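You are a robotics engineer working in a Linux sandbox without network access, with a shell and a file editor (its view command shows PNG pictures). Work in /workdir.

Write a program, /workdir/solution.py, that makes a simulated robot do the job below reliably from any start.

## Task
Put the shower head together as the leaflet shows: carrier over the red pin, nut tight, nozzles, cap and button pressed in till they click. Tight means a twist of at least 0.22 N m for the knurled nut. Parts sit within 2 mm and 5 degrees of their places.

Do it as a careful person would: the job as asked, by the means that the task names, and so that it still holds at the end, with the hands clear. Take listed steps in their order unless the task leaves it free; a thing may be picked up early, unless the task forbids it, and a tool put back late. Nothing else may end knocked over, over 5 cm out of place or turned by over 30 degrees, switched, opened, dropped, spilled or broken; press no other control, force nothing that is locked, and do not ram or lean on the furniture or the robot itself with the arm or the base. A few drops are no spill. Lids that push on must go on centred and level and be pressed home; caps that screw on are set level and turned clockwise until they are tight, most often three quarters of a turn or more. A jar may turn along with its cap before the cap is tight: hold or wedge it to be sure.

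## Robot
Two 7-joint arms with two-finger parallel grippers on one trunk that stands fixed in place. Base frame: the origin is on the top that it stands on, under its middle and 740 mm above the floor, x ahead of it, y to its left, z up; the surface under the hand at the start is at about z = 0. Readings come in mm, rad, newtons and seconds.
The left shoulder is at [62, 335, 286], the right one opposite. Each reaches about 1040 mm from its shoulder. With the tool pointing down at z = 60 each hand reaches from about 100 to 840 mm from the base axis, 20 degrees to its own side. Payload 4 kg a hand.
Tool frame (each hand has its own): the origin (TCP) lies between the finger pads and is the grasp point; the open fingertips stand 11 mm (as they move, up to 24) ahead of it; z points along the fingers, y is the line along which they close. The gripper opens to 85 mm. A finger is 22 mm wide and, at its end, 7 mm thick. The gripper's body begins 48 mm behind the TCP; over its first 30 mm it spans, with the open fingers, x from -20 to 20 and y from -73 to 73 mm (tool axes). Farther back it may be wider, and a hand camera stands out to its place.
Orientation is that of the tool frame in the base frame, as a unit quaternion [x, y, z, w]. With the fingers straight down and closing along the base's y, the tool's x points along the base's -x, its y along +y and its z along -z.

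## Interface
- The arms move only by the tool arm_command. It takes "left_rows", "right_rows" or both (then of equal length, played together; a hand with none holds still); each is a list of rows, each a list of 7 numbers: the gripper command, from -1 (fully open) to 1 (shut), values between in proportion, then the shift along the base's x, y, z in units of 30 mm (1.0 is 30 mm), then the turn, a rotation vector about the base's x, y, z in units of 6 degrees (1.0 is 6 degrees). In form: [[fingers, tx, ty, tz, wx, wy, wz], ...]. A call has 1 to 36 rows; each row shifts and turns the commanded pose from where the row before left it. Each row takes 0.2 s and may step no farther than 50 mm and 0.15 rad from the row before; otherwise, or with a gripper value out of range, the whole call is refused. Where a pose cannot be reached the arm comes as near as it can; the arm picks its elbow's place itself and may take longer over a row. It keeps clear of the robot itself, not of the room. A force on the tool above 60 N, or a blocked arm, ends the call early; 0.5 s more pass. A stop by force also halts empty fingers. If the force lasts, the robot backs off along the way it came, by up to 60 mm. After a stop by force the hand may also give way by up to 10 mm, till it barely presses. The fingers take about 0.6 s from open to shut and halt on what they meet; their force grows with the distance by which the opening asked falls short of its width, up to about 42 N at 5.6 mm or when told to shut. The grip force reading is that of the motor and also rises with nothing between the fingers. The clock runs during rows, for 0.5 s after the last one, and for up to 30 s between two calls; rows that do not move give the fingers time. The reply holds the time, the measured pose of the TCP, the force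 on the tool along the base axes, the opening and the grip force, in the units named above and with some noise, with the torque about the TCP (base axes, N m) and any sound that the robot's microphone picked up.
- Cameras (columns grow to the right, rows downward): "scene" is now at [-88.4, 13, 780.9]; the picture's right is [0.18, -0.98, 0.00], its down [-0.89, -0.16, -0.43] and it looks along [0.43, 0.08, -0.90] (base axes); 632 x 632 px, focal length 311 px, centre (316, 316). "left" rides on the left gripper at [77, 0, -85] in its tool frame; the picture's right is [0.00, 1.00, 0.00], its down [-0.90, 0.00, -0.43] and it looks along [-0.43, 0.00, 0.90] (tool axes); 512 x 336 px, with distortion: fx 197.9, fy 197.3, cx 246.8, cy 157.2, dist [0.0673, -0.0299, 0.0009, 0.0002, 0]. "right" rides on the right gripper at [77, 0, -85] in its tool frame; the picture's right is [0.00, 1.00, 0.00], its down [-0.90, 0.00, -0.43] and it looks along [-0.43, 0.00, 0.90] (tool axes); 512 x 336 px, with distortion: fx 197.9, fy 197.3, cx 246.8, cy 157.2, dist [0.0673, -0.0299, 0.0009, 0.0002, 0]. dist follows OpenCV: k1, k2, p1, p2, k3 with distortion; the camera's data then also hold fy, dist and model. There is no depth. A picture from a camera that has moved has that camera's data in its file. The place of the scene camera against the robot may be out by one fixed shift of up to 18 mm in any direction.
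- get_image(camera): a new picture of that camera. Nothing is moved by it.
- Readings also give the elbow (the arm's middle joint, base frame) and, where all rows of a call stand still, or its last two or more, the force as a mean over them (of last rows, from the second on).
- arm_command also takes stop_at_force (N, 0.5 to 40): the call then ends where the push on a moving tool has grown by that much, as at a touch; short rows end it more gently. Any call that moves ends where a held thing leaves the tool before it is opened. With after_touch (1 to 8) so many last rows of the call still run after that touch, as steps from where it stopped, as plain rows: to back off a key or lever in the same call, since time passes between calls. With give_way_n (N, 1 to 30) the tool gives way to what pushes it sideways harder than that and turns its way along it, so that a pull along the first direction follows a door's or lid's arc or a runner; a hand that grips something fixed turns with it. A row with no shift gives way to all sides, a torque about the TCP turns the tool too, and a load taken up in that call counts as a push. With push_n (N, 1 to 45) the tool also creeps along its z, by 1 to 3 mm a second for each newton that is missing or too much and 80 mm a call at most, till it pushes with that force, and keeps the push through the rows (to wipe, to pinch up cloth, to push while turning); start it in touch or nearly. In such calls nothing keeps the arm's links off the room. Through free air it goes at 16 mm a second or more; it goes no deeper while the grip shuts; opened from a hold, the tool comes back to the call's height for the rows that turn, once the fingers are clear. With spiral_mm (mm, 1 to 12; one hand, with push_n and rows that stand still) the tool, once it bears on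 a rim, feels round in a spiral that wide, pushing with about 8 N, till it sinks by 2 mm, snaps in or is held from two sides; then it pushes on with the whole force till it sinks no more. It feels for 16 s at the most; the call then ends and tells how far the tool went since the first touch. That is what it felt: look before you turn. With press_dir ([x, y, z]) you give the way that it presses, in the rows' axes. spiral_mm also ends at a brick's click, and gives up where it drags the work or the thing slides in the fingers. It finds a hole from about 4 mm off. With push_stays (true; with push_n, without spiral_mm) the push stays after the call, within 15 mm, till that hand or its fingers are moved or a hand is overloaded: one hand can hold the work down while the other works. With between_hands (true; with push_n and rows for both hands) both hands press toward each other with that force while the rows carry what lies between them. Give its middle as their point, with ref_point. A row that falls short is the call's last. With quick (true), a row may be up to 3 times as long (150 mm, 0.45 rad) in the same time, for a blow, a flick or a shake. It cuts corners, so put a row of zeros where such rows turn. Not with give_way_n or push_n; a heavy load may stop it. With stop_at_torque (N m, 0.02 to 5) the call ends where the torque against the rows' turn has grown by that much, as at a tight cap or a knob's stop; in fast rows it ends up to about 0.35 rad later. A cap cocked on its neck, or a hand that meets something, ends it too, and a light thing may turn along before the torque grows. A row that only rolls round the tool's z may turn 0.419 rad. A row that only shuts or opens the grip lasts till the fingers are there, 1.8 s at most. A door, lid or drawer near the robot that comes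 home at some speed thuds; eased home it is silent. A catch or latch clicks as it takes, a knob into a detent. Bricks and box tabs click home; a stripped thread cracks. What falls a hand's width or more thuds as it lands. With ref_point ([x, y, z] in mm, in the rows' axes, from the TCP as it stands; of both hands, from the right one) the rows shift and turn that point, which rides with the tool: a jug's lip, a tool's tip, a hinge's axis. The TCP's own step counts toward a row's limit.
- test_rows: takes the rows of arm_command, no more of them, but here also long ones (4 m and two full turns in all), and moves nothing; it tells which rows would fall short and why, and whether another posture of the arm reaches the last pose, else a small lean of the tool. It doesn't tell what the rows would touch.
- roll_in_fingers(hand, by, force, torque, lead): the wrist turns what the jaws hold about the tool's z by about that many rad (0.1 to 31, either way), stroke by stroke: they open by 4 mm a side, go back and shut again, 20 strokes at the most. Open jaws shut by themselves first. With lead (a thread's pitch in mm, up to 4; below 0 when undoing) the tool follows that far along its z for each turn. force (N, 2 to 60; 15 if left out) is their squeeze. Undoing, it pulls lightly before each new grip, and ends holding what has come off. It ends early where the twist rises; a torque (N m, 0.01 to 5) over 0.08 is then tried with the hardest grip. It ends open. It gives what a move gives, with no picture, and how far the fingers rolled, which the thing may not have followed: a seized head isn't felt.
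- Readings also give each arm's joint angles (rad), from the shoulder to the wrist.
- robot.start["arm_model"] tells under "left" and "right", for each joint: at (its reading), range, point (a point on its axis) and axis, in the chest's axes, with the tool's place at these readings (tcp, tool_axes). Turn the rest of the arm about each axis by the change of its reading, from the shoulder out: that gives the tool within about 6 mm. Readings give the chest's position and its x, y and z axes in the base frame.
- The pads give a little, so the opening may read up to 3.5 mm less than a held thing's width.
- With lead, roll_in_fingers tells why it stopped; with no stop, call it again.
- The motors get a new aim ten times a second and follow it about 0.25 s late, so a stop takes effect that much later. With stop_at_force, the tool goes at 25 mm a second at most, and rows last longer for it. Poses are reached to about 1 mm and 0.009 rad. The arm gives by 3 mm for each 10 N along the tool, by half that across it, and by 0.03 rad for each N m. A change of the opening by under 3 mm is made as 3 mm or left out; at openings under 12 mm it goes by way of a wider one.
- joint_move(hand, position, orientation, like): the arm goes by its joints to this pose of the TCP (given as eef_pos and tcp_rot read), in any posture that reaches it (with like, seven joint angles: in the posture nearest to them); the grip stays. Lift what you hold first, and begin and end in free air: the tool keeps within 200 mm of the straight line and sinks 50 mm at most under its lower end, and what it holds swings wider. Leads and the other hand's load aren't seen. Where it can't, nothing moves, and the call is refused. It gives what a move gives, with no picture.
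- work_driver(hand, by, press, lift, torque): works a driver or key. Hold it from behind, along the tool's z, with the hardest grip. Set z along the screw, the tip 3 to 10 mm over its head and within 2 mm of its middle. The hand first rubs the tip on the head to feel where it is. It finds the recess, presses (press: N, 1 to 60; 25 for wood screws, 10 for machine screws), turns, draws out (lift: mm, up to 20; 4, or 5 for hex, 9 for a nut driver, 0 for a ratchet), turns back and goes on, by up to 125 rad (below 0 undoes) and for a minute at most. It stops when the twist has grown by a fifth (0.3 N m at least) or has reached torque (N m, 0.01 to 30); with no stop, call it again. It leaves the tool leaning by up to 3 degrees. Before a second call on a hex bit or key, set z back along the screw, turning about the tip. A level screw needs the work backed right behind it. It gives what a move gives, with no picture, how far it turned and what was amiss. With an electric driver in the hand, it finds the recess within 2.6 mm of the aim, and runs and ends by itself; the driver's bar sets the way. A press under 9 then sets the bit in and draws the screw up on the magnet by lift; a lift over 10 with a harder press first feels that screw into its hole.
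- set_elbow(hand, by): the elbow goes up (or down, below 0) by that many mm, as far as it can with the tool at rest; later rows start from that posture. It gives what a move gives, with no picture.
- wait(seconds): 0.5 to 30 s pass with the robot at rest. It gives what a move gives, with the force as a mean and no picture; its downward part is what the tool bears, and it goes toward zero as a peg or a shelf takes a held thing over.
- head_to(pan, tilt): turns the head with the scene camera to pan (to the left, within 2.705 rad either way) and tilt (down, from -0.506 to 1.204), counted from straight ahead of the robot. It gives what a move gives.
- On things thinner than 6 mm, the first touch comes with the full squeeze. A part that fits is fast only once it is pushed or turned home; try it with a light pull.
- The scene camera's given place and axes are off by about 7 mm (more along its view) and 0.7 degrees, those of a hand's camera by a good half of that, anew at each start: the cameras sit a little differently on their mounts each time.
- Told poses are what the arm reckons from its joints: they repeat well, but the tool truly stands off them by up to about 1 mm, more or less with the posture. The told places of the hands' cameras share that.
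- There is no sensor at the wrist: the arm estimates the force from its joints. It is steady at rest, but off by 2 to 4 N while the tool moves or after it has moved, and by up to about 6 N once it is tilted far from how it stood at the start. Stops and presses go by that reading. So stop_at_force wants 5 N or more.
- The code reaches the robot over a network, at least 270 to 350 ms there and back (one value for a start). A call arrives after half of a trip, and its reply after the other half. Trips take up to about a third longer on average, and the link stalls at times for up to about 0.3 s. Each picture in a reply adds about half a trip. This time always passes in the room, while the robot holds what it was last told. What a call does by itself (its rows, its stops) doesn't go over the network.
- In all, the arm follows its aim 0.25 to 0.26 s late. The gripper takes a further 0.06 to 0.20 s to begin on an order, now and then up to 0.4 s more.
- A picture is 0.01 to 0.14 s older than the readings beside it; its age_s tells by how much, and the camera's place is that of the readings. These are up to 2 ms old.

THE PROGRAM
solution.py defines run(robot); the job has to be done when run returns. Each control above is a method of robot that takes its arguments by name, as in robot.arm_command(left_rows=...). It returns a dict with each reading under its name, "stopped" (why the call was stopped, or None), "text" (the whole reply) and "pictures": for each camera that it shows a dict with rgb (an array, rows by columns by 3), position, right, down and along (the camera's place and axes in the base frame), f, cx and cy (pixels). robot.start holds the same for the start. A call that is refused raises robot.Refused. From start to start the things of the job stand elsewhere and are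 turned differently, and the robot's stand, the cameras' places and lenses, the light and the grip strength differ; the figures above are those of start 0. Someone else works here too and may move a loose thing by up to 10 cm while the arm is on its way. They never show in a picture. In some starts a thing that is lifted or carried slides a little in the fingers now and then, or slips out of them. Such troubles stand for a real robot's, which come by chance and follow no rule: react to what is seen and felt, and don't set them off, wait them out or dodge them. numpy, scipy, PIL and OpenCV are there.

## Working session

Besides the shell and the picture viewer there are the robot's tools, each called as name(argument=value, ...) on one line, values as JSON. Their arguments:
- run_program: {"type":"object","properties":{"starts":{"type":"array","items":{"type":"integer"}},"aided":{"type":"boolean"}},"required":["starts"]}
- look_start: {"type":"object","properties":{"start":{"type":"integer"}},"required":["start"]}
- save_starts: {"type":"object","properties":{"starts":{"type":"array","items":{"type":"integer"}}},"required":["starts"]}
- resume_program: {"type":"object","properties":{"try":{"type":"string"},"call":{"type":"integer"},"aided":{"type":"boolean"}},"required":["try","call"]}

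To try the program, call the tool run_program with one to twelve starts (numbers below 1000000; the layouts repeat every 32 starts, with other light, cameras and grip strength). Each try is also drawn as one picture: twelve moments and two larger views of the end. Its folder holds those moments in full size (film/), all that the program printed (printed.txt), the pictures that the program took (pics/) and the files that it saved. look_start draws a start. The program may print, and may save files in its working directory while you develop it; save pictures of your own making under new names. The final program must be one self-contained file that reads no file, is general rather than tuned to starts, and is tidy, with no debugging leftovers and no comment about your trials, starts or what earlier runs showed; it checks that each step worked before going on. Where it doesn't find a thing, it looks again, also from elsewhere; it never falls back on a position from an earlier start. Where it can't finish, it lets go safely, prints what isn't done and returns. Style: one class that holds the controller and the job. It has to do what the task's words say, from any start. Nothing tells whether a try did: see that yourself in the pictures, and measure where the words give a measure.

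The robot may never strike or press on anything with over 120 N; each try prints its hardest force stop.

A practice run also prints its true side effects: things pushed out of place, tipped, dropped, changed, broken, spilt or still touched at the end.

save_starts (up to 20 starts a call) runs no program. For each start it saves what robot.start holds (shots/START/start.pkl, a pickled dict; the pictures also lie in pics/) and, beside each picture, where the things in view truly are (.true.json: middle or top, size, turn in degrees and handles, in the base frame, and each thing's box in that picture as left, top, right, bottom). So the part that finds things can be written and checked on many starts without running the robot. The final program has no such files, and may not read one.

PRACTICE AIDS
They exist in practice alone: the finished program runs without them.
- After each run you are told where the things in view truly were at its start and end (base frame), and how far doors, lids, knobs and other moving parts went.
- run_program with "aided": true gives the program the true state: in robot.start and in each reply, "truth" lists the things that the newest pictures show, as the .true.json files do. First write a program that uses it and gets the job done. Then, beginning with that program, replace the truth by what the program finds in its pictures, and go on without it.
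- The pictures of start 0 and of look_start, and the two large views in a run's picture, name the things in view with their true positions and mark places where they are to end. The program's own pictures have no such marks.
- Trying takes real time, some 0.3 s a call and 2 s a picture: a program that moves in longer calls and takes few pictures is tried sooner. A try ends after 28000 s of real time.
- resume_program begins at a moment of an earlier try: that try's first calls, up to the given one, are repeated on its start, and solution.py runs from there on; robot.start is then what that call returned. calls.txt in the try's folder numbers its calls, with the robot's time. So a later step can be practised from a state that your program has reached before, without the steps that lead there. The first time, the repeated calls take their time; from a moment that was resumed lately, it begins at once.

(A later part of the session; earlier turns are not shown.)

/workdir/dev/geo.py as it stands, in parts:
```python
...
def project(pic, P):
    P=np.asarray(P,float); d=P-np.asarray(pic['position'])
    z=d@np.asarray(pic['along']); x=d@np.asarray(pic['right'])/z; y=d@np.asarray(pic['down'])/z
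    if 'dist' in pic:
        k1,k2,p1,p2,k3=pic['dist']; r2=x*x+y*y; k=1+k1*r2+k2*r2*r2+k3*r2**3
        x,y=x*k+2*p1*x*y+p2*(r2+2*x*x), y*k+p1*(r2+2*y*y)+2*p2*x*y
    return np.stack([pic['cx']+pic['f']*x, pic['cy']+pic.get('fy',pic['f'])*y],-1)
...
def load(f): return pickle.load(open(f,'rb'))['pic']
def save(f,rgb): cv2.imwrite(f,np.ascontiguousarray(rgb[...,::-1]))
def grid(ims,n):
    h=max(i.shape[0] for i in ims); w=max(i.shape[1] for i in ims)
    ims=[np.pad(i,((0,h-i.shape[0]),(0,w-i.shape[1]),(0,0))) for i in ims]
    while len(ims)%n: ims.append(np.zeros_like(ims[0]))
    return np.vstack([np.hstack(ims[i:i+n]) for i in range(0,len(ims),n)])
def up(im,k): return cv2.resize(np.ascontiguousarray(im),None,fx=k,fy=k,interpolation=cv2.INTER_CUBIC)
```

View /workdir/v/a.png

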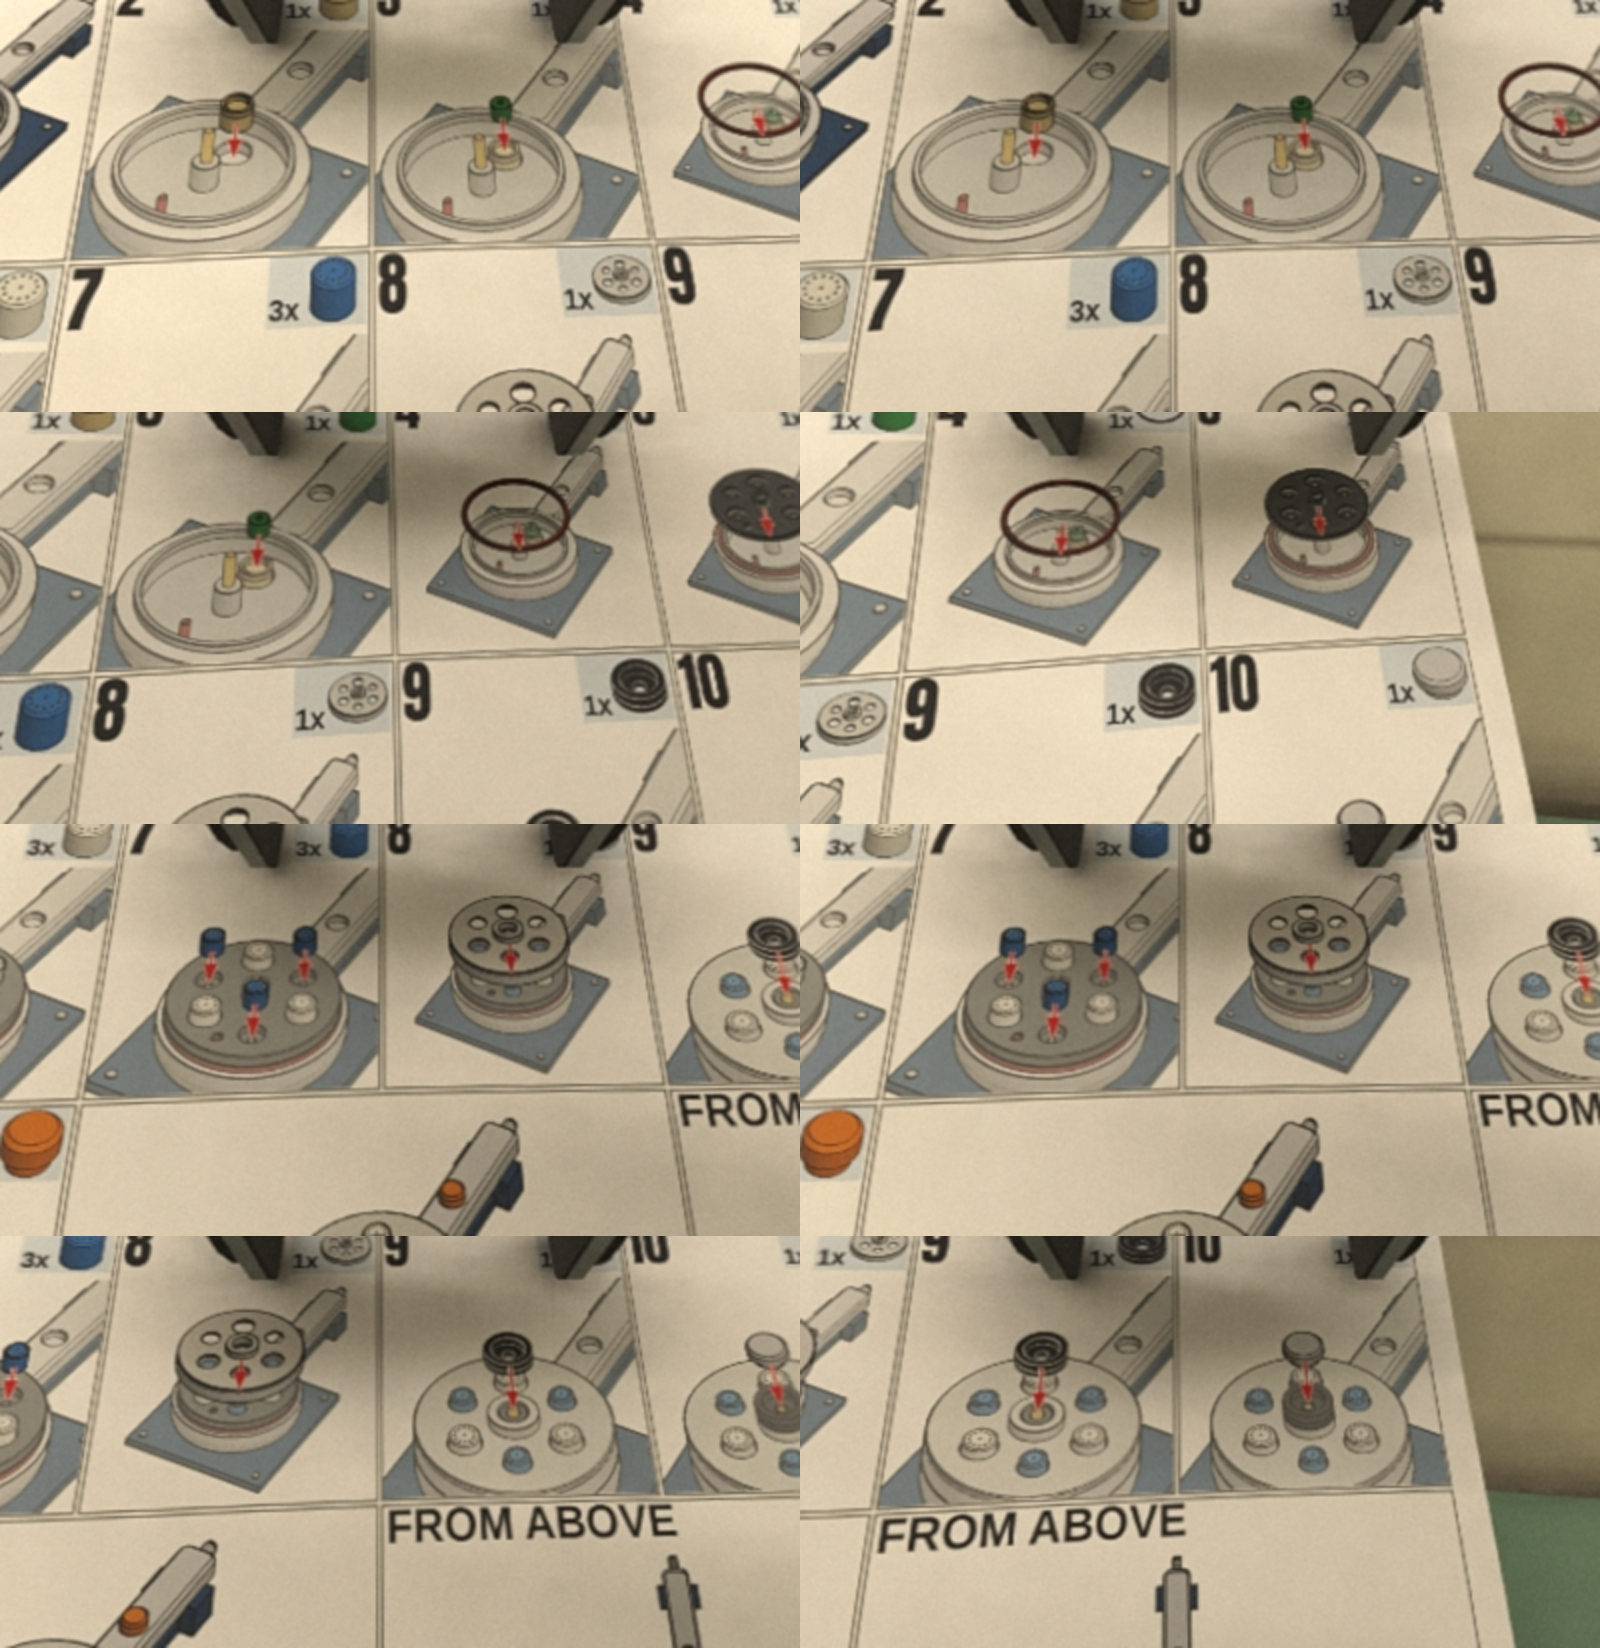

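View /workdir/v/b.png

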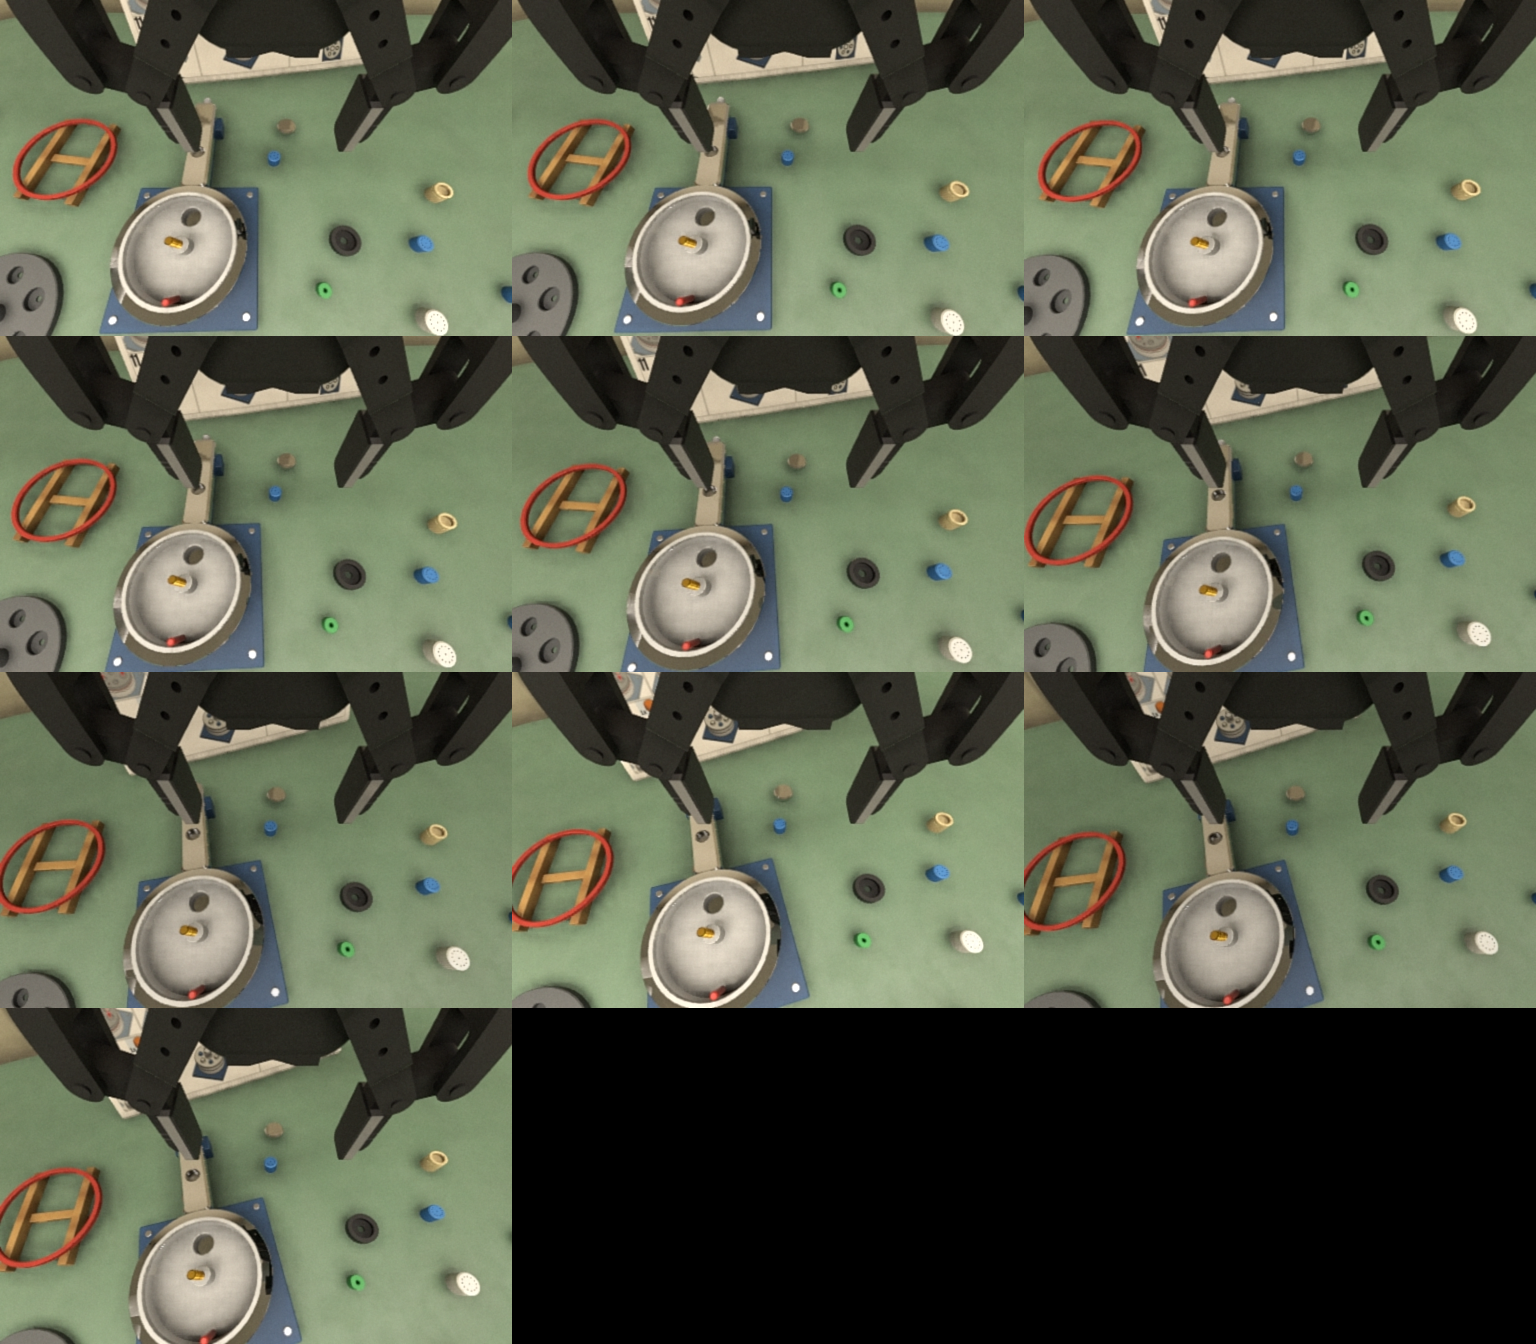

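```bash
cd /workdir; rm v/a.png v/b.png; python3 -c "
import sys; sys.path.insert(0,'dev')
from geo import *
d=pickle.load(open(f'runs/003_start0/leaf0.pkl','rb'))['rd']; print({k:v for k,v in d.items() if k!='truth'})
for i in range(16):
    d=pickle.load(open(f'shots/{i}/start.pkl','rb')); print(i,d['left_joint angles'],d['right_joint angles'],d['arm_model']['left']['point'][0],d['arm_model']['right']['point'][0], d['text'].split('chest position')[1].split('chest')[0].replace('\n',' '))
ims=[]
T=dict(cap=[499,-74,7],filter=[384,-270,10],jet=[319,-226,9],nut=[323,-137,6],lim=[270,-103,7],rain=[243,-210,9],but=[149,92,8])
for n,c in T.items():
    for k in range(2):
        p=load(f'runs/003_start0/{n}{k}.pkl'); u,v=project(p,c).round().astype(int)
        ims.append(up(cv2.getRectSubPix(p['rgb'],(80,80),(float(u),float(v)))[::-1,::-1],3.5))
save('v/a.png',grid(ims,5))
ims=[load(f'runs/003_start0/{n}{k}.pkl')['rgb'][::-1,::-1] for n in ('face','ring','car') for k in range(2)]
save('v/b.png',grid([up(i[70:,110:420],1.5) for i in ims],3))
"
```

```text
{'stopped': None, 'text': 'taken', 'taken': ''}
0 [0.396, 0.408, -0.316, 1.14, 0.124, 1.611, 2.459] [1.909, -0.642, 1.311, 1.731, 0.62, 1.593, 2.499] [60.0, 330.0, -128.3] [60.0, -330.0, -128.3] : [-0.2, -0.1, 285.9] 
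1 [-0.14, 0.325, -0.394, 1.604, 0.131, 1.236, 2.861] [-0.506, 0.387, -1.243, 1.527, 0.367, 1.489, 2.398] [60.0, 330.0, -128.3] [60.0, -330.0, -128.3] : [0.2, -0.0, 285.8] 
2 [0.143, 0.304, -0.412, 1.55, 0.124, 1.314, 2.569] [-0.482, 0.546, -1.164, 1.424, 0.501, 1.491, 2.475] [60.0, 330.0, -128.3] [60.0, -330.0, -128.3] : [-0.2, -0.2, 285.8] 
3 [0.101, 0.389, -0.588, 1.489, 0.218, 1.328, 2.435] [-0.747, 0.565, -1.403, 1.525, 0.559, 1.52, 2.487] [60.0, 330.0, -128.3] [60.0, -330.0, -128.3] : [0.0, -0.0, 285.8] 
4 [-0.194, 0.394, -0.958, 1.436, 0.321, 1.475, 2.384] [-0.197, 0.3, -0.805, 1.525, 0.218, 1.408, 2.522] [60.0, 330.0, -128.3] [60.0, -330.0, -128.3] : [0.1, -0.1, 285.9] 
5 [0.141, 0.283, -0.403, 1.501, 0.112, 1.381, 2.59] [-0.546, 0.375, -1.26, 1.545, 0.36, 1.485, 2.417] [60.0, 330.0, -128.3] [60.0, -330.0, -128.3] : [0.0, 0.1, 285.9] 
6 [-0.01, 0.237, -0.52, 1.503, 0.119, 1.433, 2.627] [-0.182, 0.34, -0.803, 1.621, 0.255, 1.286, 2.478] [60.0, 330.0, -128.3] [60.0, -330.0, -128.3] : [-0.1, 0.1, 285.8] 
7 [0.201, 0.14, -0.48, 1.511, 0.065, 1.504, 2.461] [-0.654, 0.335, -1.312, 1.543, 0.325, 1.513, 2.48] [60.0, 330.0, -128.3] [60.0, -330.0, -128.3] : [-0.0, 0.0, 285.8] 
8 [-0.141, 0.171, -0.517, 1.733, 0.091, 1.258, 2.745] [-0.169, 0.328, -0.789, 1.58, 0.236, 1.337, 2.492] [60.0, 330.0, -128.3] [60.0, -330.0, -128.3] : [-0.1, -0.1, 285.6] 
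9 [2.035, -0.846, 1.14, 1.724, 0.77, 1.78, 2.271] [0.764, 0.312, -0.016, 1.299, 0.005, 1.531, 2.361] [60.0, 330.0, -128.3] [60.0, -330.0, -128.3] : [-0.0, 0.1, 285.8] 
10 [0.335, 0.543, 0.993, 1.457, -0.456, 1.384, -2.468] [0.75, 0.332, -0.042, 1.431, 0.014, 1.377, 2.349] [60.0, 330.0, -128.3] [60.0, -330.0, -128.3] : [0.0, -0.1, 285.9] 
11 [-0.199, 0.545, -0.848, 1.398, 0.407, 1.379, 2.489] [-0.384, 0.579, -1.075, 1.464, 0.513, 1.4, 2.433] [60.0, 330.0, -128.3] [60.0, -330.0, -128.3] : [0.0, 0.0, 286.0] 
12 [0.421, -0.002, -0.087, 1.655, -0.002, 1.487, 2.634] [-0.384, 0.539, -1.044, 1.428, 0.464, 1.436, 2.485] [60.0, 330.0, -128.3] [60.0, -330.0, -128.3] : [0.0, -0.2, 285.8] 
13 [0.079, 0.328, -0.553, 1.442, 0.173, 1.419, 2.506] [-0.131, 0.37, -0.777, 1.63, 0.271, 1.251, 2.443] [60.0, 330.0, -128.3] [60.0, -330.0, -128.3] : [0.0, 0.0, 285.7] 
14 [2.232, -0.562, 1.347, 1.693, 0.546, 1.585, 2.227] [-0.021, 0.367, -0.719, 1.449, 0.241, 1.414, 2.44] [60.0, 330.0, -128.3] [60.0, -330.0, -128.3] : [-0.1, -0.1, 285.9] 
15 [-0.702, 0.257, -1.229, 1.593, 0.243, 1.463, 2.595] [-0.166, 0.314, -0.789, 1.52, 0.223, 1.401, 2.505] [60.0, 330.0, -128.3] [60.0, -330.0, -128.3] : [0.2, -0.0, 285.8] 
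```

View /workdir/v/a.png

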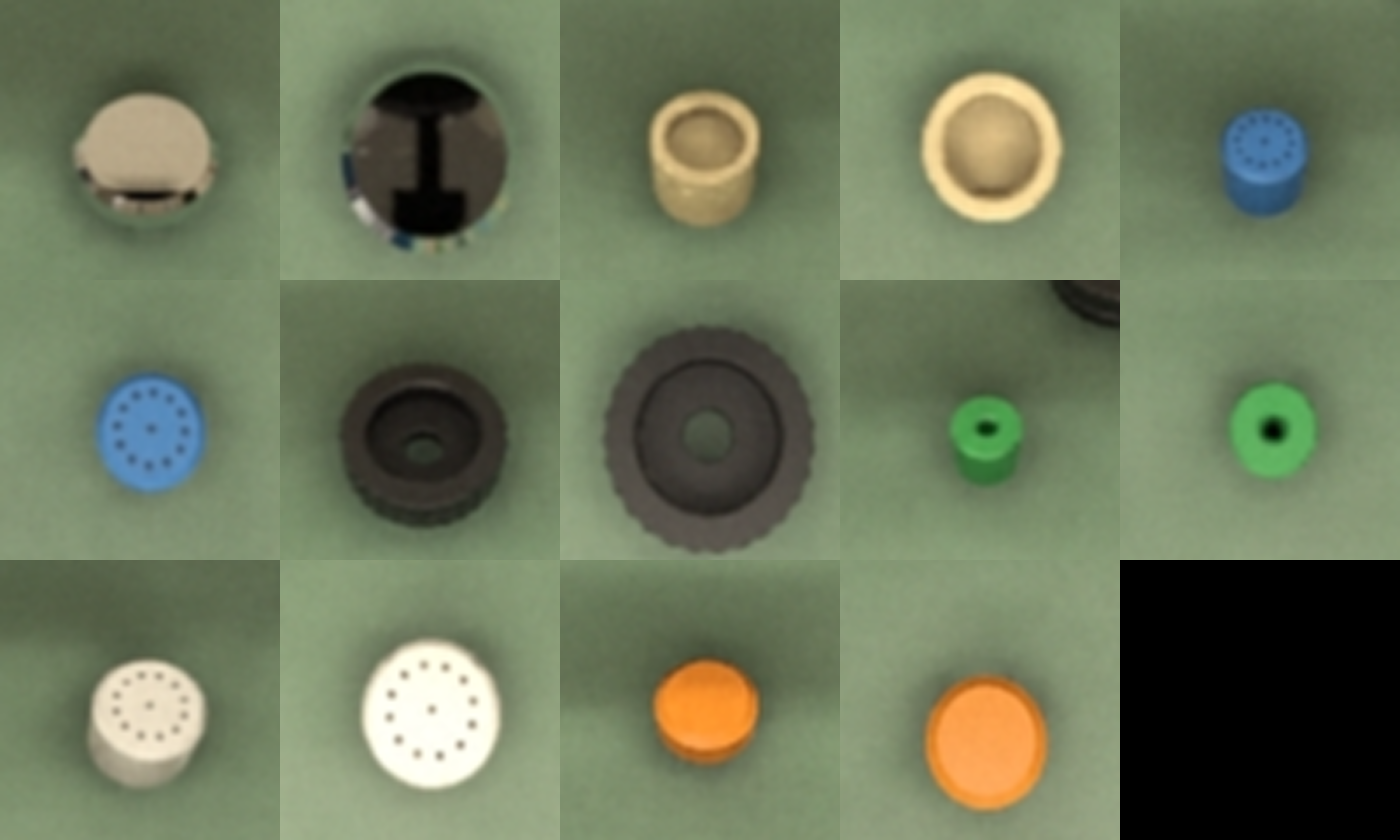

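View /workdir/v/b.png

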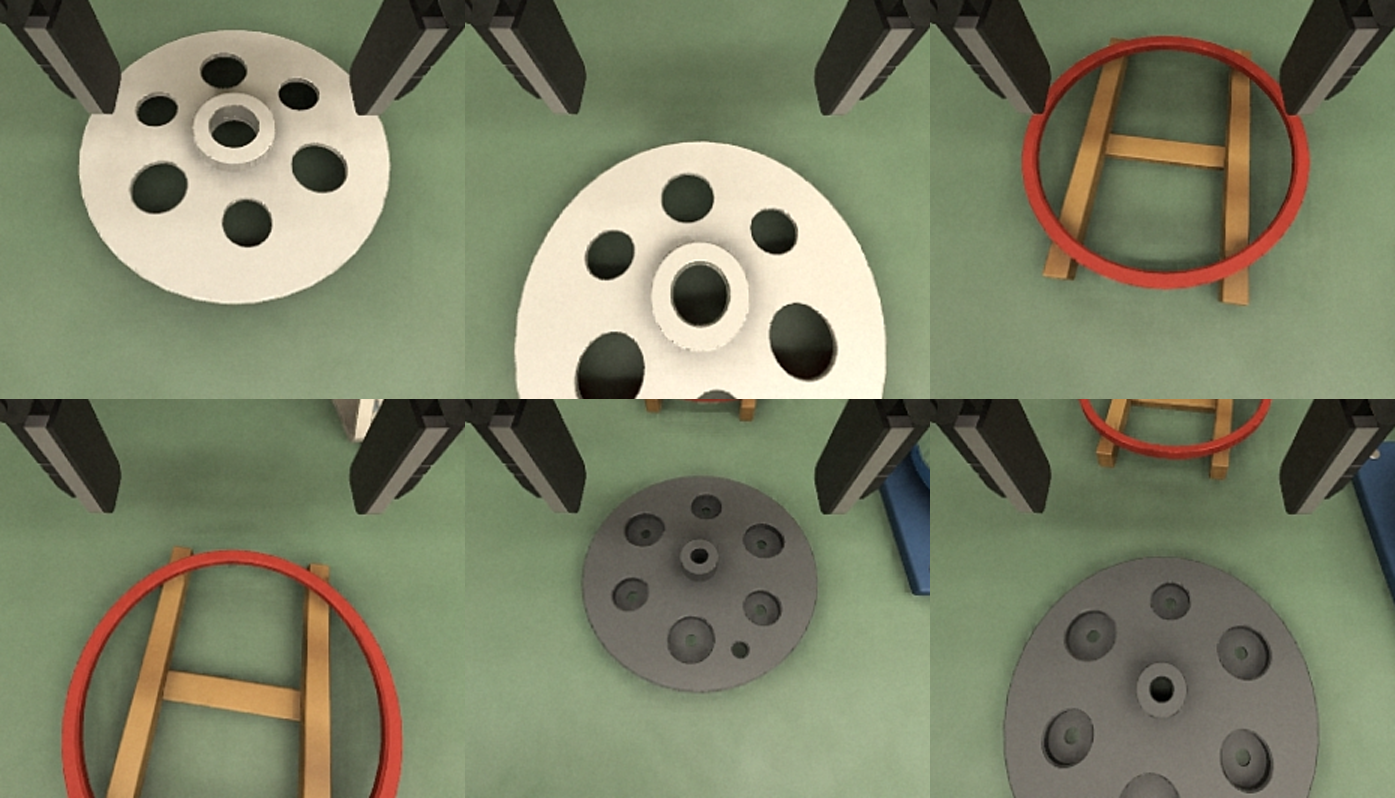

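```bash
cd /workdir; cat > dev/kin_test.py <<'EOF'
import numpy as np, pickle
from scipy.spatial.transform import Rotation as Rot
d=pickle.load(open('shots/0/start.pkl','rb'))
for h in ('left','right'):
    m=d['arm_model'][h]
    pts=np.array(m['point']); ax=np.array(m['axis']); at=np.array(m['at'])
    def fk(q):
        R=np.eye(3); t=np.zeros(3); P=[];A=[]
        for p,a,dq in zip(pts,ax,q-at):
            P.append(R@p+t);A.append(R@a)
            r=Rot.from_rotvec(a/np.linalg.norm(a)*dq).as_matrix(); t=R@(p-r@p)+t; R=R@r
        return np.array(P),np.array(A),R@m['tcp']+t,R@np.array(m['tool_axes']).T
    P,A,t,R=fk(np.zeros(7)); print(h);print(np.hstack([P.round(1),A.round(2)]));print(t.round(1),R.round(2))
EOF
python3 dev/kin_test.py
```

```text
left
[[  60.   330.  -128.3    0.     0.    -1. ]
 [  60.   335.4    0.    -0.     1.     0. ]
 [  60.   341.7  210.4   -0.     0.     1. ]
 [  60.   335.4  420.8    0.     1.     0. ]
 [  60.   329.   629.3   -0.     0.     1. ]
 [  60.   328.8  735.2   -0.     1.     0. ]
 [  60.   328.6  902.6    0.    -0.     1. ]]
[  60.   328.6 1044.7] [[-1.  0.  0.]
 [-0. -1. -0.]
 [ 0. -0.  1.]]
right
[[  60.  -330.  -128.3    0.     0.     1. ]
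 [  60.  -335.4    0.     0.     1.     0. ]
 [  60.  -341.8  210.4    0.     0.    -1. ]
 [  60.  -335.4  420.8    0.     1.     0. ]
 [  60.1 -329.1  629.3   -0.     0.    -1. ]
 [  60.  -328.9  735.2    0.     1.     0. ]
 [  60.  -328.7  902.7   -0.     0.    -1. ]]
[  60.1 -328.7 1044.7] [[-1. -0.  0.]
 [ 0. -1. -0.]
 [ 0. -0.  1.]]
```

```bash
cd /workdir; cat > dev/base.py <<'EOF'
import numpy as np, cv2, pickle, time
from scipy.spatial.transform import Rotation as Rot
SH={'left':np.array([60,330,286.]),'right':np.array([60,-330,286.])}
def rz(a): return Rot.from_euler('z',a).as_matrix()
def ry(a): return Rot.from_euler('y',a).as_matrix()
def tool(yaw,tilt=0.0): return rz(yaw)@ry(-tilt)@np.diag([1.,-1,-1])
def ik(h,p,R):
    s=1 if h=='left' else -1
    w=np.array(p)-309.5*R[:,2]-SH[h]; d=np.linalg.norm(w); a=np.arctan2(w[1],w[0])
    q4=np.arccos(np.clip((d*d-420.8**2-314.3**2)/(2*420.8*314.3),-1,1))
    q2=np.arccos(w[2]/d)-np.arctan2(314.3*np.sin(q4),420.8+314.3*np.cos(q4))
    M=(rz(a)@ry(q2+q4)).T@R@np.diag([-1.,-1,1])
    q5,q6,q7=Rot.from_matrix(M).as_euler('ZYZ')
    if abs(q5)>np.pi/2: q5,q6,q7=q5-np.sign(q5)*np.pi,-q6,q7-np.sign(q7)*np.pi
    return np.array([-s*a,q2,0,q4,s*q5,q6,s*q7])
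class X:
    def __init__(s, robot):
        s.r = robot; s.last = robot.start; s.g = {'left': -1, 'right': -1}; s.n = 0
    def pos(s, h): return np.array(s.last[h + '_eef_pos'])
    def rot(s, h): return Rot.from_quat(s.last[h + '_tcp_rot']).as_matrix()
    def rep(s,h,what):
        l=s.last
        extra=[x for x in l['text'].split('\n') if not x.startswith(('left_','right_','t:','chest','head pan','left joints','right joints'))]
        print(what,h,'t',l['t'],'->', s.pos(h), l['stopped'], 'F',l[h+'_contact_force'],'w', l[h+'_gripper_width'],l[h+'_gripper_force'],'q',np.round(l[h+'_joint angles'],2),extra or '')
    def jm(s,h,p,R):
        try:
            s.last=s.r.joint_move(hand=h,position=[float(v) for v in p],orientation=[float(v) for v in Rot.from_matrix(R).as_quat()],like=[float(v) for v in ik(h,p,R)])
            s.rep(h,f'jm {np.round(p,1)} {ik(h,p,R).round(2)}')
        except s.r.Refused as e: print('refused',e)
    def move(s, h, p, R=None, g=None, step=40, hold=0, **kw):
        if g is not None: s.g[h] = g
        p0, R0 = s.pos(h), s.rot(h)
        if R is None: R = R0
        d = np.array(p) - p0; w = Rot.from_matrix(R @ R0.T).as_rotvec()
        n = max(1, int(np.ceil(max(np.linalg.norm(d) / step, np.linalg.norm(w) / 0.14))))
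        rows = [[s.g[h], *(d / n / 30), *(w / n / np.radians(6))]] * n + [[s.g[h], 0,0,0,0,0,0]] * hold
        rows = [[float(v) for v in r] for r in rows]
        for i in range(0, len(rows), 36):
            s.last = s.r.arm_command(**{h + '_rows': rows[i:i + 36]}, **kw)
            if s.last['stopped']: break
        s.rep(h,f'mv {np.round(p,1)}')
        return s.last
    def grip(s,h,w):
        s.g[h]=1-2*w/85
        s.last=s.r.arm_command(**{h+'_rows':[[s.g[h],0,0,0,0,0,0]]}); s.rep(h,f'grip {w}')
    def snap(s, cam, name):
        r = s.r.get_image(camera=cam)
        p = r['pictures'][cam]
        pickle.dump(dict(pic=p, truth=r.get('truth'), rd={k:v for k,v in s.last.items() if k!='pictures'}), open(name + '.pkl', 'wb'))
        return p
EOF
cat dev/base.py > solution.py; cat >> solution.py <<'EOF'
def run(robot):
    x = X(robot)
    x.jm('left',[150,650,330],tool(1.3))
    x.jm('right',[150,-650,330],tool(-1.3))
    x.snap('scene','sc')
    B=np.array([311,45,50.])
    for h,a0 in (('right',0.98),('left',-0.85)):
        k=0
        x.jm(h,[311,45,250],tool(a0-2.2))
        for yaw in (-2.2,-1.1,0,1.1,2.2):
            R=tool(a0+yaw)
            for off,z in ((0,125),(-50,110)):
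                p=B+R@np.array([off,0,0]); p[2]=z
                x.move(h, p, R,hold=2)
                x.snap(h, f'body{h}{k}'); k+=1
        if h=='right':
            x.move(h,[430,45,110],tool(1.57),hold=2); x.snap(h,'handle0')
            x.move(h,[430,0,110],tool(1.57),hold=2); x.snap(h,'handle1')
            x.move(h,[430,45,110],tool(0),hold=2); x.snap(h,'handle2')
            x.move(h,[330,-60,150],tool(0),hold=2)
            x.move(h,[311,-10,115],tool(-1.2,-0.45),hold=2); x.snap(h,'side0')
            x.move(h,[330,-60,200],tool(0),hold=2)
            x.jm(h,[150,-650,330],tool(-1.3))
    x.move(h,[311,45,200],tool(0))
    x.grip(h,0)
    x.snap(h,'shut')
    for p in ([311,45+30],[311,45+57],[311,45+67],[311,45],[390,200-50]):
        x.move(h,[*p,130],tool(0))
        x.move(h,[*p,10],tool(0),step=4,stop_at_force=6)
        x.last=robot.wait(seconds=0.5); x.rep(h,'wait')
        x.move(h,[*p,130],tool(0))
EOF
```

```text
(no output)
```

run_program(starts=[0])

```text
start 0: the program ran to its end; ended at 154 s after 79 calls; force stops 0; side effects: none; picture: runs/004_start0/film.png
truly, at the start (base frame, mm): water filter middle [384.0, -270.0, 10.0], turned -49.0 degrees; flow limiter middle [270.0, -103.0, 7.0], turned 26.0 degrees; sealing ring middle [440.0, 237.0, 15.0], turned -98.0 degrees; nozzle carrier middle [249.0, 245.0, 11.0], turned -66.0 degrees; spray face middle [470.0, 471.0, 14.0], turned 128.0 degrees; rain nozzle middle [243.0, -210.0, 9.0], turned -140.0 degrees; jet nozzle middle [319.0, -226.0, 9.0], turned -35.0 degrees; rain nozzle middle [173.0, -164.0, 9.0], turned -17.0 degrees; jet nozzle middle [440.0, -53.0, 9.0], turned 141.0 degrees; rain nozzle middle [144.0, -272.0, 9.0], turned -161.0 degrees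; jet nozzle middle [263.0, -314.0, 9.0], turned -26.0 degrees; knurled nut middle [323.0, -137.0, 6.0], turned -74.0 degrees; trim cap middle [499.0, -74.0, 7.0], turned 164.0 degrees; mode button middle [149.0, 92.0, 8.0], turned 76.0 degrees; leaflet middle [674.0, -58.0, 133.0], turned -82.0 degrees; ring rest middle [440.0, 237.0, 6.0], turned -98.0 degrees
truly, at the end (base frame, mm): water filter middle [384.0, -270.0, 10.0], turned -49.0 degrees; flow limiter middle [270.0, -103.0, 7.0], turned 26.0 degrees; sealing ring middle [440.0, 237.0, 15.0], turned -98.0 degrees; nozzle carrier middle [249.0, 245.0, 11.0], turned -66.0 degrees; spray face middle [470.0, 471.0, 14.0], turned 128.0 degrees; rain nozzle middle [243.0, -210.0, 9.0], turned -140.0 degrees; jet nozzle middle [319.0, -226.0, 9.0], turned -35.0 degrees; rain nozzle middle [173.0, -164.0, 9.0], turned -17.0 degrees; jet nozzle middle [440.0, -53.0, 9.0], turned 141.0 degrees; rain nozzle middle [144.0, -272.0, 9.0], turned -161.0 degrees; jet nozzle middle [263.0, -314.0, 9.0], turned -26.0 degrees; knurled nut middle [323.0, -137.0, 6.0], turned -74.0 degrees; trim cap middle [499.0, -74.0, 7.0], turned 164.0 degrees; mode button middle [149.0, 92.0, 8.0], turned 76.0 degrees; ring rest middle [440.0, 237.0, 6.0], turned -98.0 degrees; leaflet middle [674.0, -58.0, 133.0], turned -82.0 degrees
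.8] None F [1.9, 0.0, 0.5] w 0.0 32.1 q [ 1.34  0.4   0.83  2.16 -0.44  0.75 -0.22] 
mv [311 112  10] left t 135.9 -> [310.7 112.1  70. ] stopped in row 17 (left hand): the force on the tool changed by as much as was asked; the commanded pose now lies on the row's line, as far along as the tool got F [1.4, 0.7, 1.1] w 0.0 32.0 q [ 1.23  0.55  0.7   2.22 -0.65  0.59 -0.04] ["stopped in row 17 (left hand): the force on the tool changed by as much as was asked; the commanded pose now lies on the row's line, as far along as the tool got"]
wait left t 137.3 -> [311.  111.9  70.1] None F [1.7, 0.4, 0.7] w 0.0 32.3 q [ 1.23  0.55  0.7   2.22 -0.65  0.59 -0.04] 
mv [311 112 130] left t 138.5 -> [311.9 111.7 130.1] None F [1.3, 2.2, -1.0] w 0.0 32.4 q [ 1.36  0.41  0.85  2.15 -0.44  0.76 -0.22] 
mv [311  45 130] left t 139.9 -> [310.5  44.7 129.9] None F [0.8, 1.1, -0.2] w 0.0 32.1 q [ 1.44  0.5   0.82  2.01 -0.49  0.84 -0.35] 
mv [311  45  10] left t 142.7 -> [310.6  44.8  97.1] stopped in row 10 (left hand): the force on the tool changed by as much as was asked; the commanded pose now lies on the row's line, as far along as the tool got F [0.3, 1.6, 3.6] w 0.0 32.0 q [ 1.39  0.56  0.75  2.05 -0.56  0.75 -0.29] ["stopped in row 10 (left hand): the force on the tool changed by as much as was asked; the commanded pose now lies on the row's line, as far along as the tool got"]
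wait left t 144.0 -> [310.5  44.5  97.1] None F [0.3, 1.2, 3.2] w 0.0 31.9 q [ 1.39  0.56  0.75  2.05 -0.56  0.75 -0.29] 
mv [311  45 130] left t 145.0 -> [310.6  46.3 130.5] None F [1.5, 0.9, -2.3] w 0.0 32.0 q [ 1.42  0.49  0.8   2.02 -0.48  0.82 -0.34] 
mv [390 150 130] left t 146.7 -> [390.  149.4 129.6] None F [0.7, -2.5, -1.4] w 0.0 32.2 q [ 1.08  0.49  0.81  2.02 -0.48  0.83  0.  ] 
mv [390 150  10] left t 151.3 -> [390.4 149.6  60.6] stopped in row 19 (left hand): the force on the tool changed by as much as was asked; the commanded pose now lies on the row's line, as far along as the tool got F [0.5, -0.3, -1.1] w 0.0 31.9 q [ 0.96  0.62  0.65  2.09 -0.64  0.64  0.13] ["stopped in row 19 (left hand): the force on the tool changed by as much as was asked; the commanded pose now lies on the row's line, as far along as the tool got"]
wait left t 152.7 -> [390.4 149.5  60.6] None F [0.4, -0.4, -1.0] w 0.0 32.1 q [ 0.96  0.62  0.66  2.09 -0.64  0.64  0.13] 
mv [390 150 130] left t 154.0 -> [389.9 149.6 129.9] None F [1.6, -0.2, -2.1] w 0.0 32.4 q [ 1.07  0.48  0.78  2.02 -0.46  0.82 -0.02]
```

```bash
cd /workdir; sed -e 's/stopped in row \([0-9]*\) .*got F/STOP\1 F/' -e 's/\["stopped.*//' runs/004_start0/printed.txt | cut -c1-210 | grep -v '^mv.*left t [5-8]' | head -48; python3 -c "
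import sys; sys.path.insert(0,'dev')
from geo import *
ims=[load(f'runs/004_start0/{n}.pkl')['rgb'][::-1,::-1][60:,100:420] for n in 'bodyright0 bodyright1 bodyright4 bodyright5 bodyright8 handle0 handle2 side0 shut'.split()]
save('v/a.png',grid([up(i,1.6) for i in ims],3))
"
```

```text
jm [150 650 330] [-1.3   0.06  0.    1.72  0.    1.36 -0.  ] left t 8.0 -> [150.1 650.1 330. ] None F [0.8, -0.6, -0.8] w 85.2 0.1 q [-1.17  0.06  0.14  1.72 -0.01  1.36  0.01] 
jm [ 150 -650  330] [-1.3   0.06  0.    1.72  0.    1.36 -0.  ] right t 17.1 -> [ 150.2 -650.1  329.8] None F [1.6, 0.6, 0.0] w 85.2 0.0 q [-1.24  0.06  0.06  1.73 -0.    1.36  0.01] 
jm [311  45 250] [ 0.98  0.39  0.    1.56  0.    1.19 -2.2 ] right t 24.9 -> [311.   45.2 249.7] None F [0.8, -0.1, 1.1] w 85.2 0.2 q [ 0.97  0.39 -0.01  1.56  0.    1.2  -2.2 ] 
mv [311.  45. 125.] right t 26.9 -> [310.7  44.1 125.2] None F [0.5, -0.2, 0.4] w 85.2 0.1 q [ 0.98  0.54 -0.    1.77  0.    0.83 -2.2 ] 
mv [293.8  92.  110. ] right t 29.0 -> [293.5  92.6 110. ] None F [0.6, -0.6, 0.4] w 85.2 0.0 q [ 1.07  0.62  0.    1.67  0.    0.85 -2.28] 
mv [311.  45. 125.] right t 32.3 -> [312.1  44.8 125. ] None F [0.1, 0.3, 0.7] w 85.2 0.1 q [ 0.78  0.57 -0.29  1.75  0.21  0.85 -1.29] 
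mv [261.4  51.  110. ] right t 34.4 -> [260.8  51.4 110.4] None F [1.3, 1.0, 1.1] w 85.2 0.0 q [ 0.89  0.56 -0.28  1.84  0.21  0.78 -1.4 ] 
mv [311.  45. 125.] right t 37.6 -> [311.6  45.1 124.5] None F [1.0, 1.1, 0.9] w 85.2 0.1 q [ 0.59  0.64 -0.59  1.74  0.44  0.91 -0.38] 
mv [283.1   3.5 110. ] right t 39.8 -> [283.3   4.1 110.2] None F [0.5, -0.3, 0.4] w 85.2 0.0 q [ 0.56  0.57 -0.59  1.93  0.44  0.78 -0.42] 
mv [311.  45. 125.] right t 43.1 -> [310.9  44.2 124.8] None F [0.4, 0.3, 1.7] w 85.2 0.0 q [ 0.43  0.73 -0.88  1.74  0.66  0.99  0.51] 
mv [335.4   1.3 110. ] right t 45.1 -> [335.3   1.5 109.9] None F [0.5, 0.8, 0.7] w 85.2 0.1 q [ 0.31  0.72 -0.87  1.83  0.69  0.92  0.57] 
mv [311.  45. 125.] right t 48.5 -> [311.4  44.5 124.6] None F [0.6, -0.4, 1.6] w 85.2 0.0 q [ 0.33  0.87 -1.14  1.74  0.87  1.14  1.44] 
mv [361.   46.9 110. ] right t 50.6 -> [361.   47.3 110.4] None F [0.0, 0.4, 1.4] w 85.2 0.1 q [ 0.29  0.94 -1.12  1.64  0.91  1.17  1.54] 
mv [430  45 110] right t 54.7 -> [430.9  44.4 110.4] None F [0.6, 0.0, 0.9] w 85.2 0.1 q [ 0.38  0.84 -0.74  1.48  0.61  1.06  0.31] 
mv [430   0 110] right t 56.7 -> [4.296e+02 2.000e-01 1.102e+02] None F [0.1, 0.2, 0.1] w 85.2 0.2 q [ 0.29  0.79 -0.75  1.6   0.61  1.    0.34] 
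mv [430  45 110] right t 60.8 -> [430.1  44.3 110.4] None F [0.6, 0.1, 0.8] w 85.2 0.0 q [ 0.58  0.74 -0.35  1.49  0.29  0.96 -1.02] 
mv [330 -60 150] right t 63.3 -> [329.2 -59.6 149.4] None F [1.5, 0.1, 1.6] w 85.2 0.0 q [ 0.48  0.41 -0.4   1.95  0.22  0.82 -1.01] 
mv [311 -10 115] right t 66.5 -> [311.9 -10.5 116. ] None F [0.3, -0.6, 1.5] w 85.2 0.0 q [ 0.24  0.52 -0.45  2.1  -0.47  0.49 -1.41] 
mv [330 -60 200] right t 70.2 -> [330.  -59.7 199.7] None F [1.3, -0.3, 0.3] w 85.2 0.1 q [ 0.44  0.34 -0.44  1.86  0.18  0.98 -0.97] 
jm [ 150 -650  330] [-1.3   0.06  0.    1.72  0.    1.36 -0.  ] right t 75.7 -> [ 149.5 -649.7  330.2] None F [1.2, 0.9, 0.6] w 85.2 0.0 q [-1.22  0.06  0.09  1.73 -0.01  1.36  0.01] 
jm [311  45 250] [0.85 0.23 0.   1.79 0.   1.12 2.2 ] left t 83.0 -> [310.4  44.7 249.9] None F [1.8, 1.5, 1.0] w 85.2 0.1 q [ 0.79  0.24 -0.08  1.78  0.02  1.13  2.18] 
mv [311.  45. 125.] left t 90.3 -> [311.8  44.9 124.6] None F [0.9, -0.1, -1.4] w 85.2 0.1 q [ 1.02  0.42  0.24  2.   -0.15  0.74  1.26] 
mv [329.5  91.4 110. ] left t 92.4 -> [329.6  90.7 109.5] None F [0.9, 0.2, 2.7] w 85.2 0.0 q [ 0.92  0.42  0.27  2.08 -0.18  0.66  1.42] 
mv [311.  45. 125.] left t 95.7 -> [310.7  45.3 125.6] None F [0.6, 3.5, 0.2] w 85.2 0.0 q [ 1.27  0.46  0.58  2.01 -0.35  0.77  0.36] 
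mv [278.   82.6 110. ] left t 97.8 -> [278.   83.2 109.2] None F [1.5, -1.0, 1.2] w 85.2 0.1 q [ 1.28  0.4   0.56  2.19 -0.35  0.64  0.38] 
mv [311.  45. 125.] left t 101.1 -> [311.4  44.8 125.8] None F [0.1, 1.8, 0.3] w 85.2 0.0 q [ 1.48  0.53  0.89  2.02 -0.55  0.85 -0.53] 
mv [262.6  32.6 110. ] left t 103.2 -> [261.9  32.8 109.7] None F [1.9, 0.4, 0.4] w 85.2 0.0 q [ 1.6   0.52  0.86  2.1  -0.58  0.77 -0.62] 
mv [311.  45. 125.] left t 106.5 -> [311.1  44.6 125. ] None F [0.1, 0.8, 0.2] w 85.2 0.0 q [ 1.63  0.66  1.17  2.03 -0.76  0.97 -1.41] 
mv [300.   -3.8 110. ] left t 108.5 -> [300.4  -4.1 109.5] None F [0.8, 2.6, 0.8] w 85.2 0.1 q [ 1.65  0.74  1.11  1.93 -0.8   1.01 -1.51] 
mv [311  45 200] left t 111.8 -> [311.1  44.8 201.2] None F [-0.6, -0.9, -0.5] w 85.2 0.0 q [ 1.54  0.38  0.93  1.91 -0.36  1.02 -0.46] 
grip 0 left t 113.6 -> [311.1  44.9 201.1] None F [-1.1, -0.9, -0.4] w 0.0 32.7 q [ 1.54  0.38  0.93  1.91 -0.36  1.02 -0.46] 
mv [311  75 130] left t 115.4 -> [311.4  75.1 130. ] None F [1.5, 0.4, 1.8] w 0.0 31.9 q [ 1.42  0.47  0.86  2.08 -0.49  0.81 -0.27] 
mv [311  75  10] left t 120.6 -> [311.1  74.8  54.6] STOP22 F [0.4, 1.3, 0.9] w 0.0 31.9 q [ 1.26  0.61  0.66  2.15 -0.69  0.59 -0.1 ] 
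wait left t 121.9 -> [311.1  74.8  54.6] None F [0.5, 1.2, 0.7] w 0.0 32.0 q [ 1.26  0.62  0.66  2.15 -0.69  0.59 -0.1 ] 
mv [311  75 130] left t 123.1 -> [311.2  74.6 130.8] None F [2.1, -1.9, -0.5] w 0.0 32.3 q [ 1.4   0.45  0.82  2.08 -0.47  0.79 -0.29] 
mv [311 102 130] left t 124.1 -> [310.2 102.6 129.2] None F [1.2, -0.9, -0.2] w 0.0 32.4 q [ 1.37  0.42  0.83  2.14 -0.45  0.77 -0.25] 
mv [311 102  10] left t 128.2 -> [310.7 102.7  69.9] STOP17 F [3.3, 0.0, 1.6] w 0.0 32.6 q [ 1.25  0.56  0.7   2.2  -0.63  0.6  -0.09] 
wait left t 129.5 -> [310.7 102.7  69.9] None F [3.7, 0.3, 1.2] w 0.0 32.1 q [ 1.25  0.56  0.7   2.2  -0.63  0.6  -0.09] 
mv [311 102 130] left t 130.7 -> [310.8 102.1 130.3] None F [1.6, -0.8, -1.2] w 0.0 32.8 q [ 1.36  0.41  0.83  2.14 -0.45  0.76 -0.24] 
mv [311 112 130] left t 131.8 -> [310.5 112.  129.8] None F [1.9, 0.0, 0.5] w 0.0 32.1 q [ 1.34  0.4   0.83  2.16 -0.44  0.75 -0.22] 
mv [311 112  10] left t 135.9 -> [310.7 112.1  70. ] STOP17 F [1.4, 0.7, 1.1] w 0.0 32.0 q [ 1.23  0.55  0.7   2.22 -0.65  0.59 -0.04] 
wait left t 137.3 -> [311.  111.9  70.1] None F [1.7, 0.4, 0.7] w 0.0 32.3 q [ 1.23  0.55  0.7   2.22 -0.65  0.59 -0.04] 
mv [311 112 130] left t 138.5 -> [311.9 111.7 130.1] None F [1.3, 2.2, -1.0] w 0.0 32.4 q [ 1.36  0.41  0.85  2.15 -0.44  0.76 -0.22] 
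mv [311  45 130] left t 139.9 -> [310.5  44.7 129.9] None F [0.8, 1.1, -0.2] w 0.0 32.1 q [ 1.44  0.5   0.82  2.01 -0.49  0.84 -0.35] 
mv [311  45  10] left t 142.7 -> [310.6  44.8  97.1] STOP10 F [0.3, 1.6, 3.6] w 0.0 32.0 q [ 1.39  0.56  0.75  2.05 -0.56  0.75 -0.29] 
wait left t 144.0 -> [310.5  44.5  97.1] None F [0.3, 1.2, 3.2] w 0.0 31.9 q [ 1.39  0.56  0.75  2.05 -0.56  0.75 -0.29] 
mv [311  45 130] left t 145.0 -> [310.6  46.3 130.5] None F [1.5, 0.9, -2.3] w 0.0 32.0 q [ 1.42  0.49  0.8   2.02 -0.48  0.82 -0.34] 
mv [390 150 130] left t 146.7 -> [390.  149.4 129.6] None F [0.7, -2.5, -1.4] w 0.0 32.2 q [ 1.08  0.49  0.81  2.02 -0.48  0.83  0.  ] 
```

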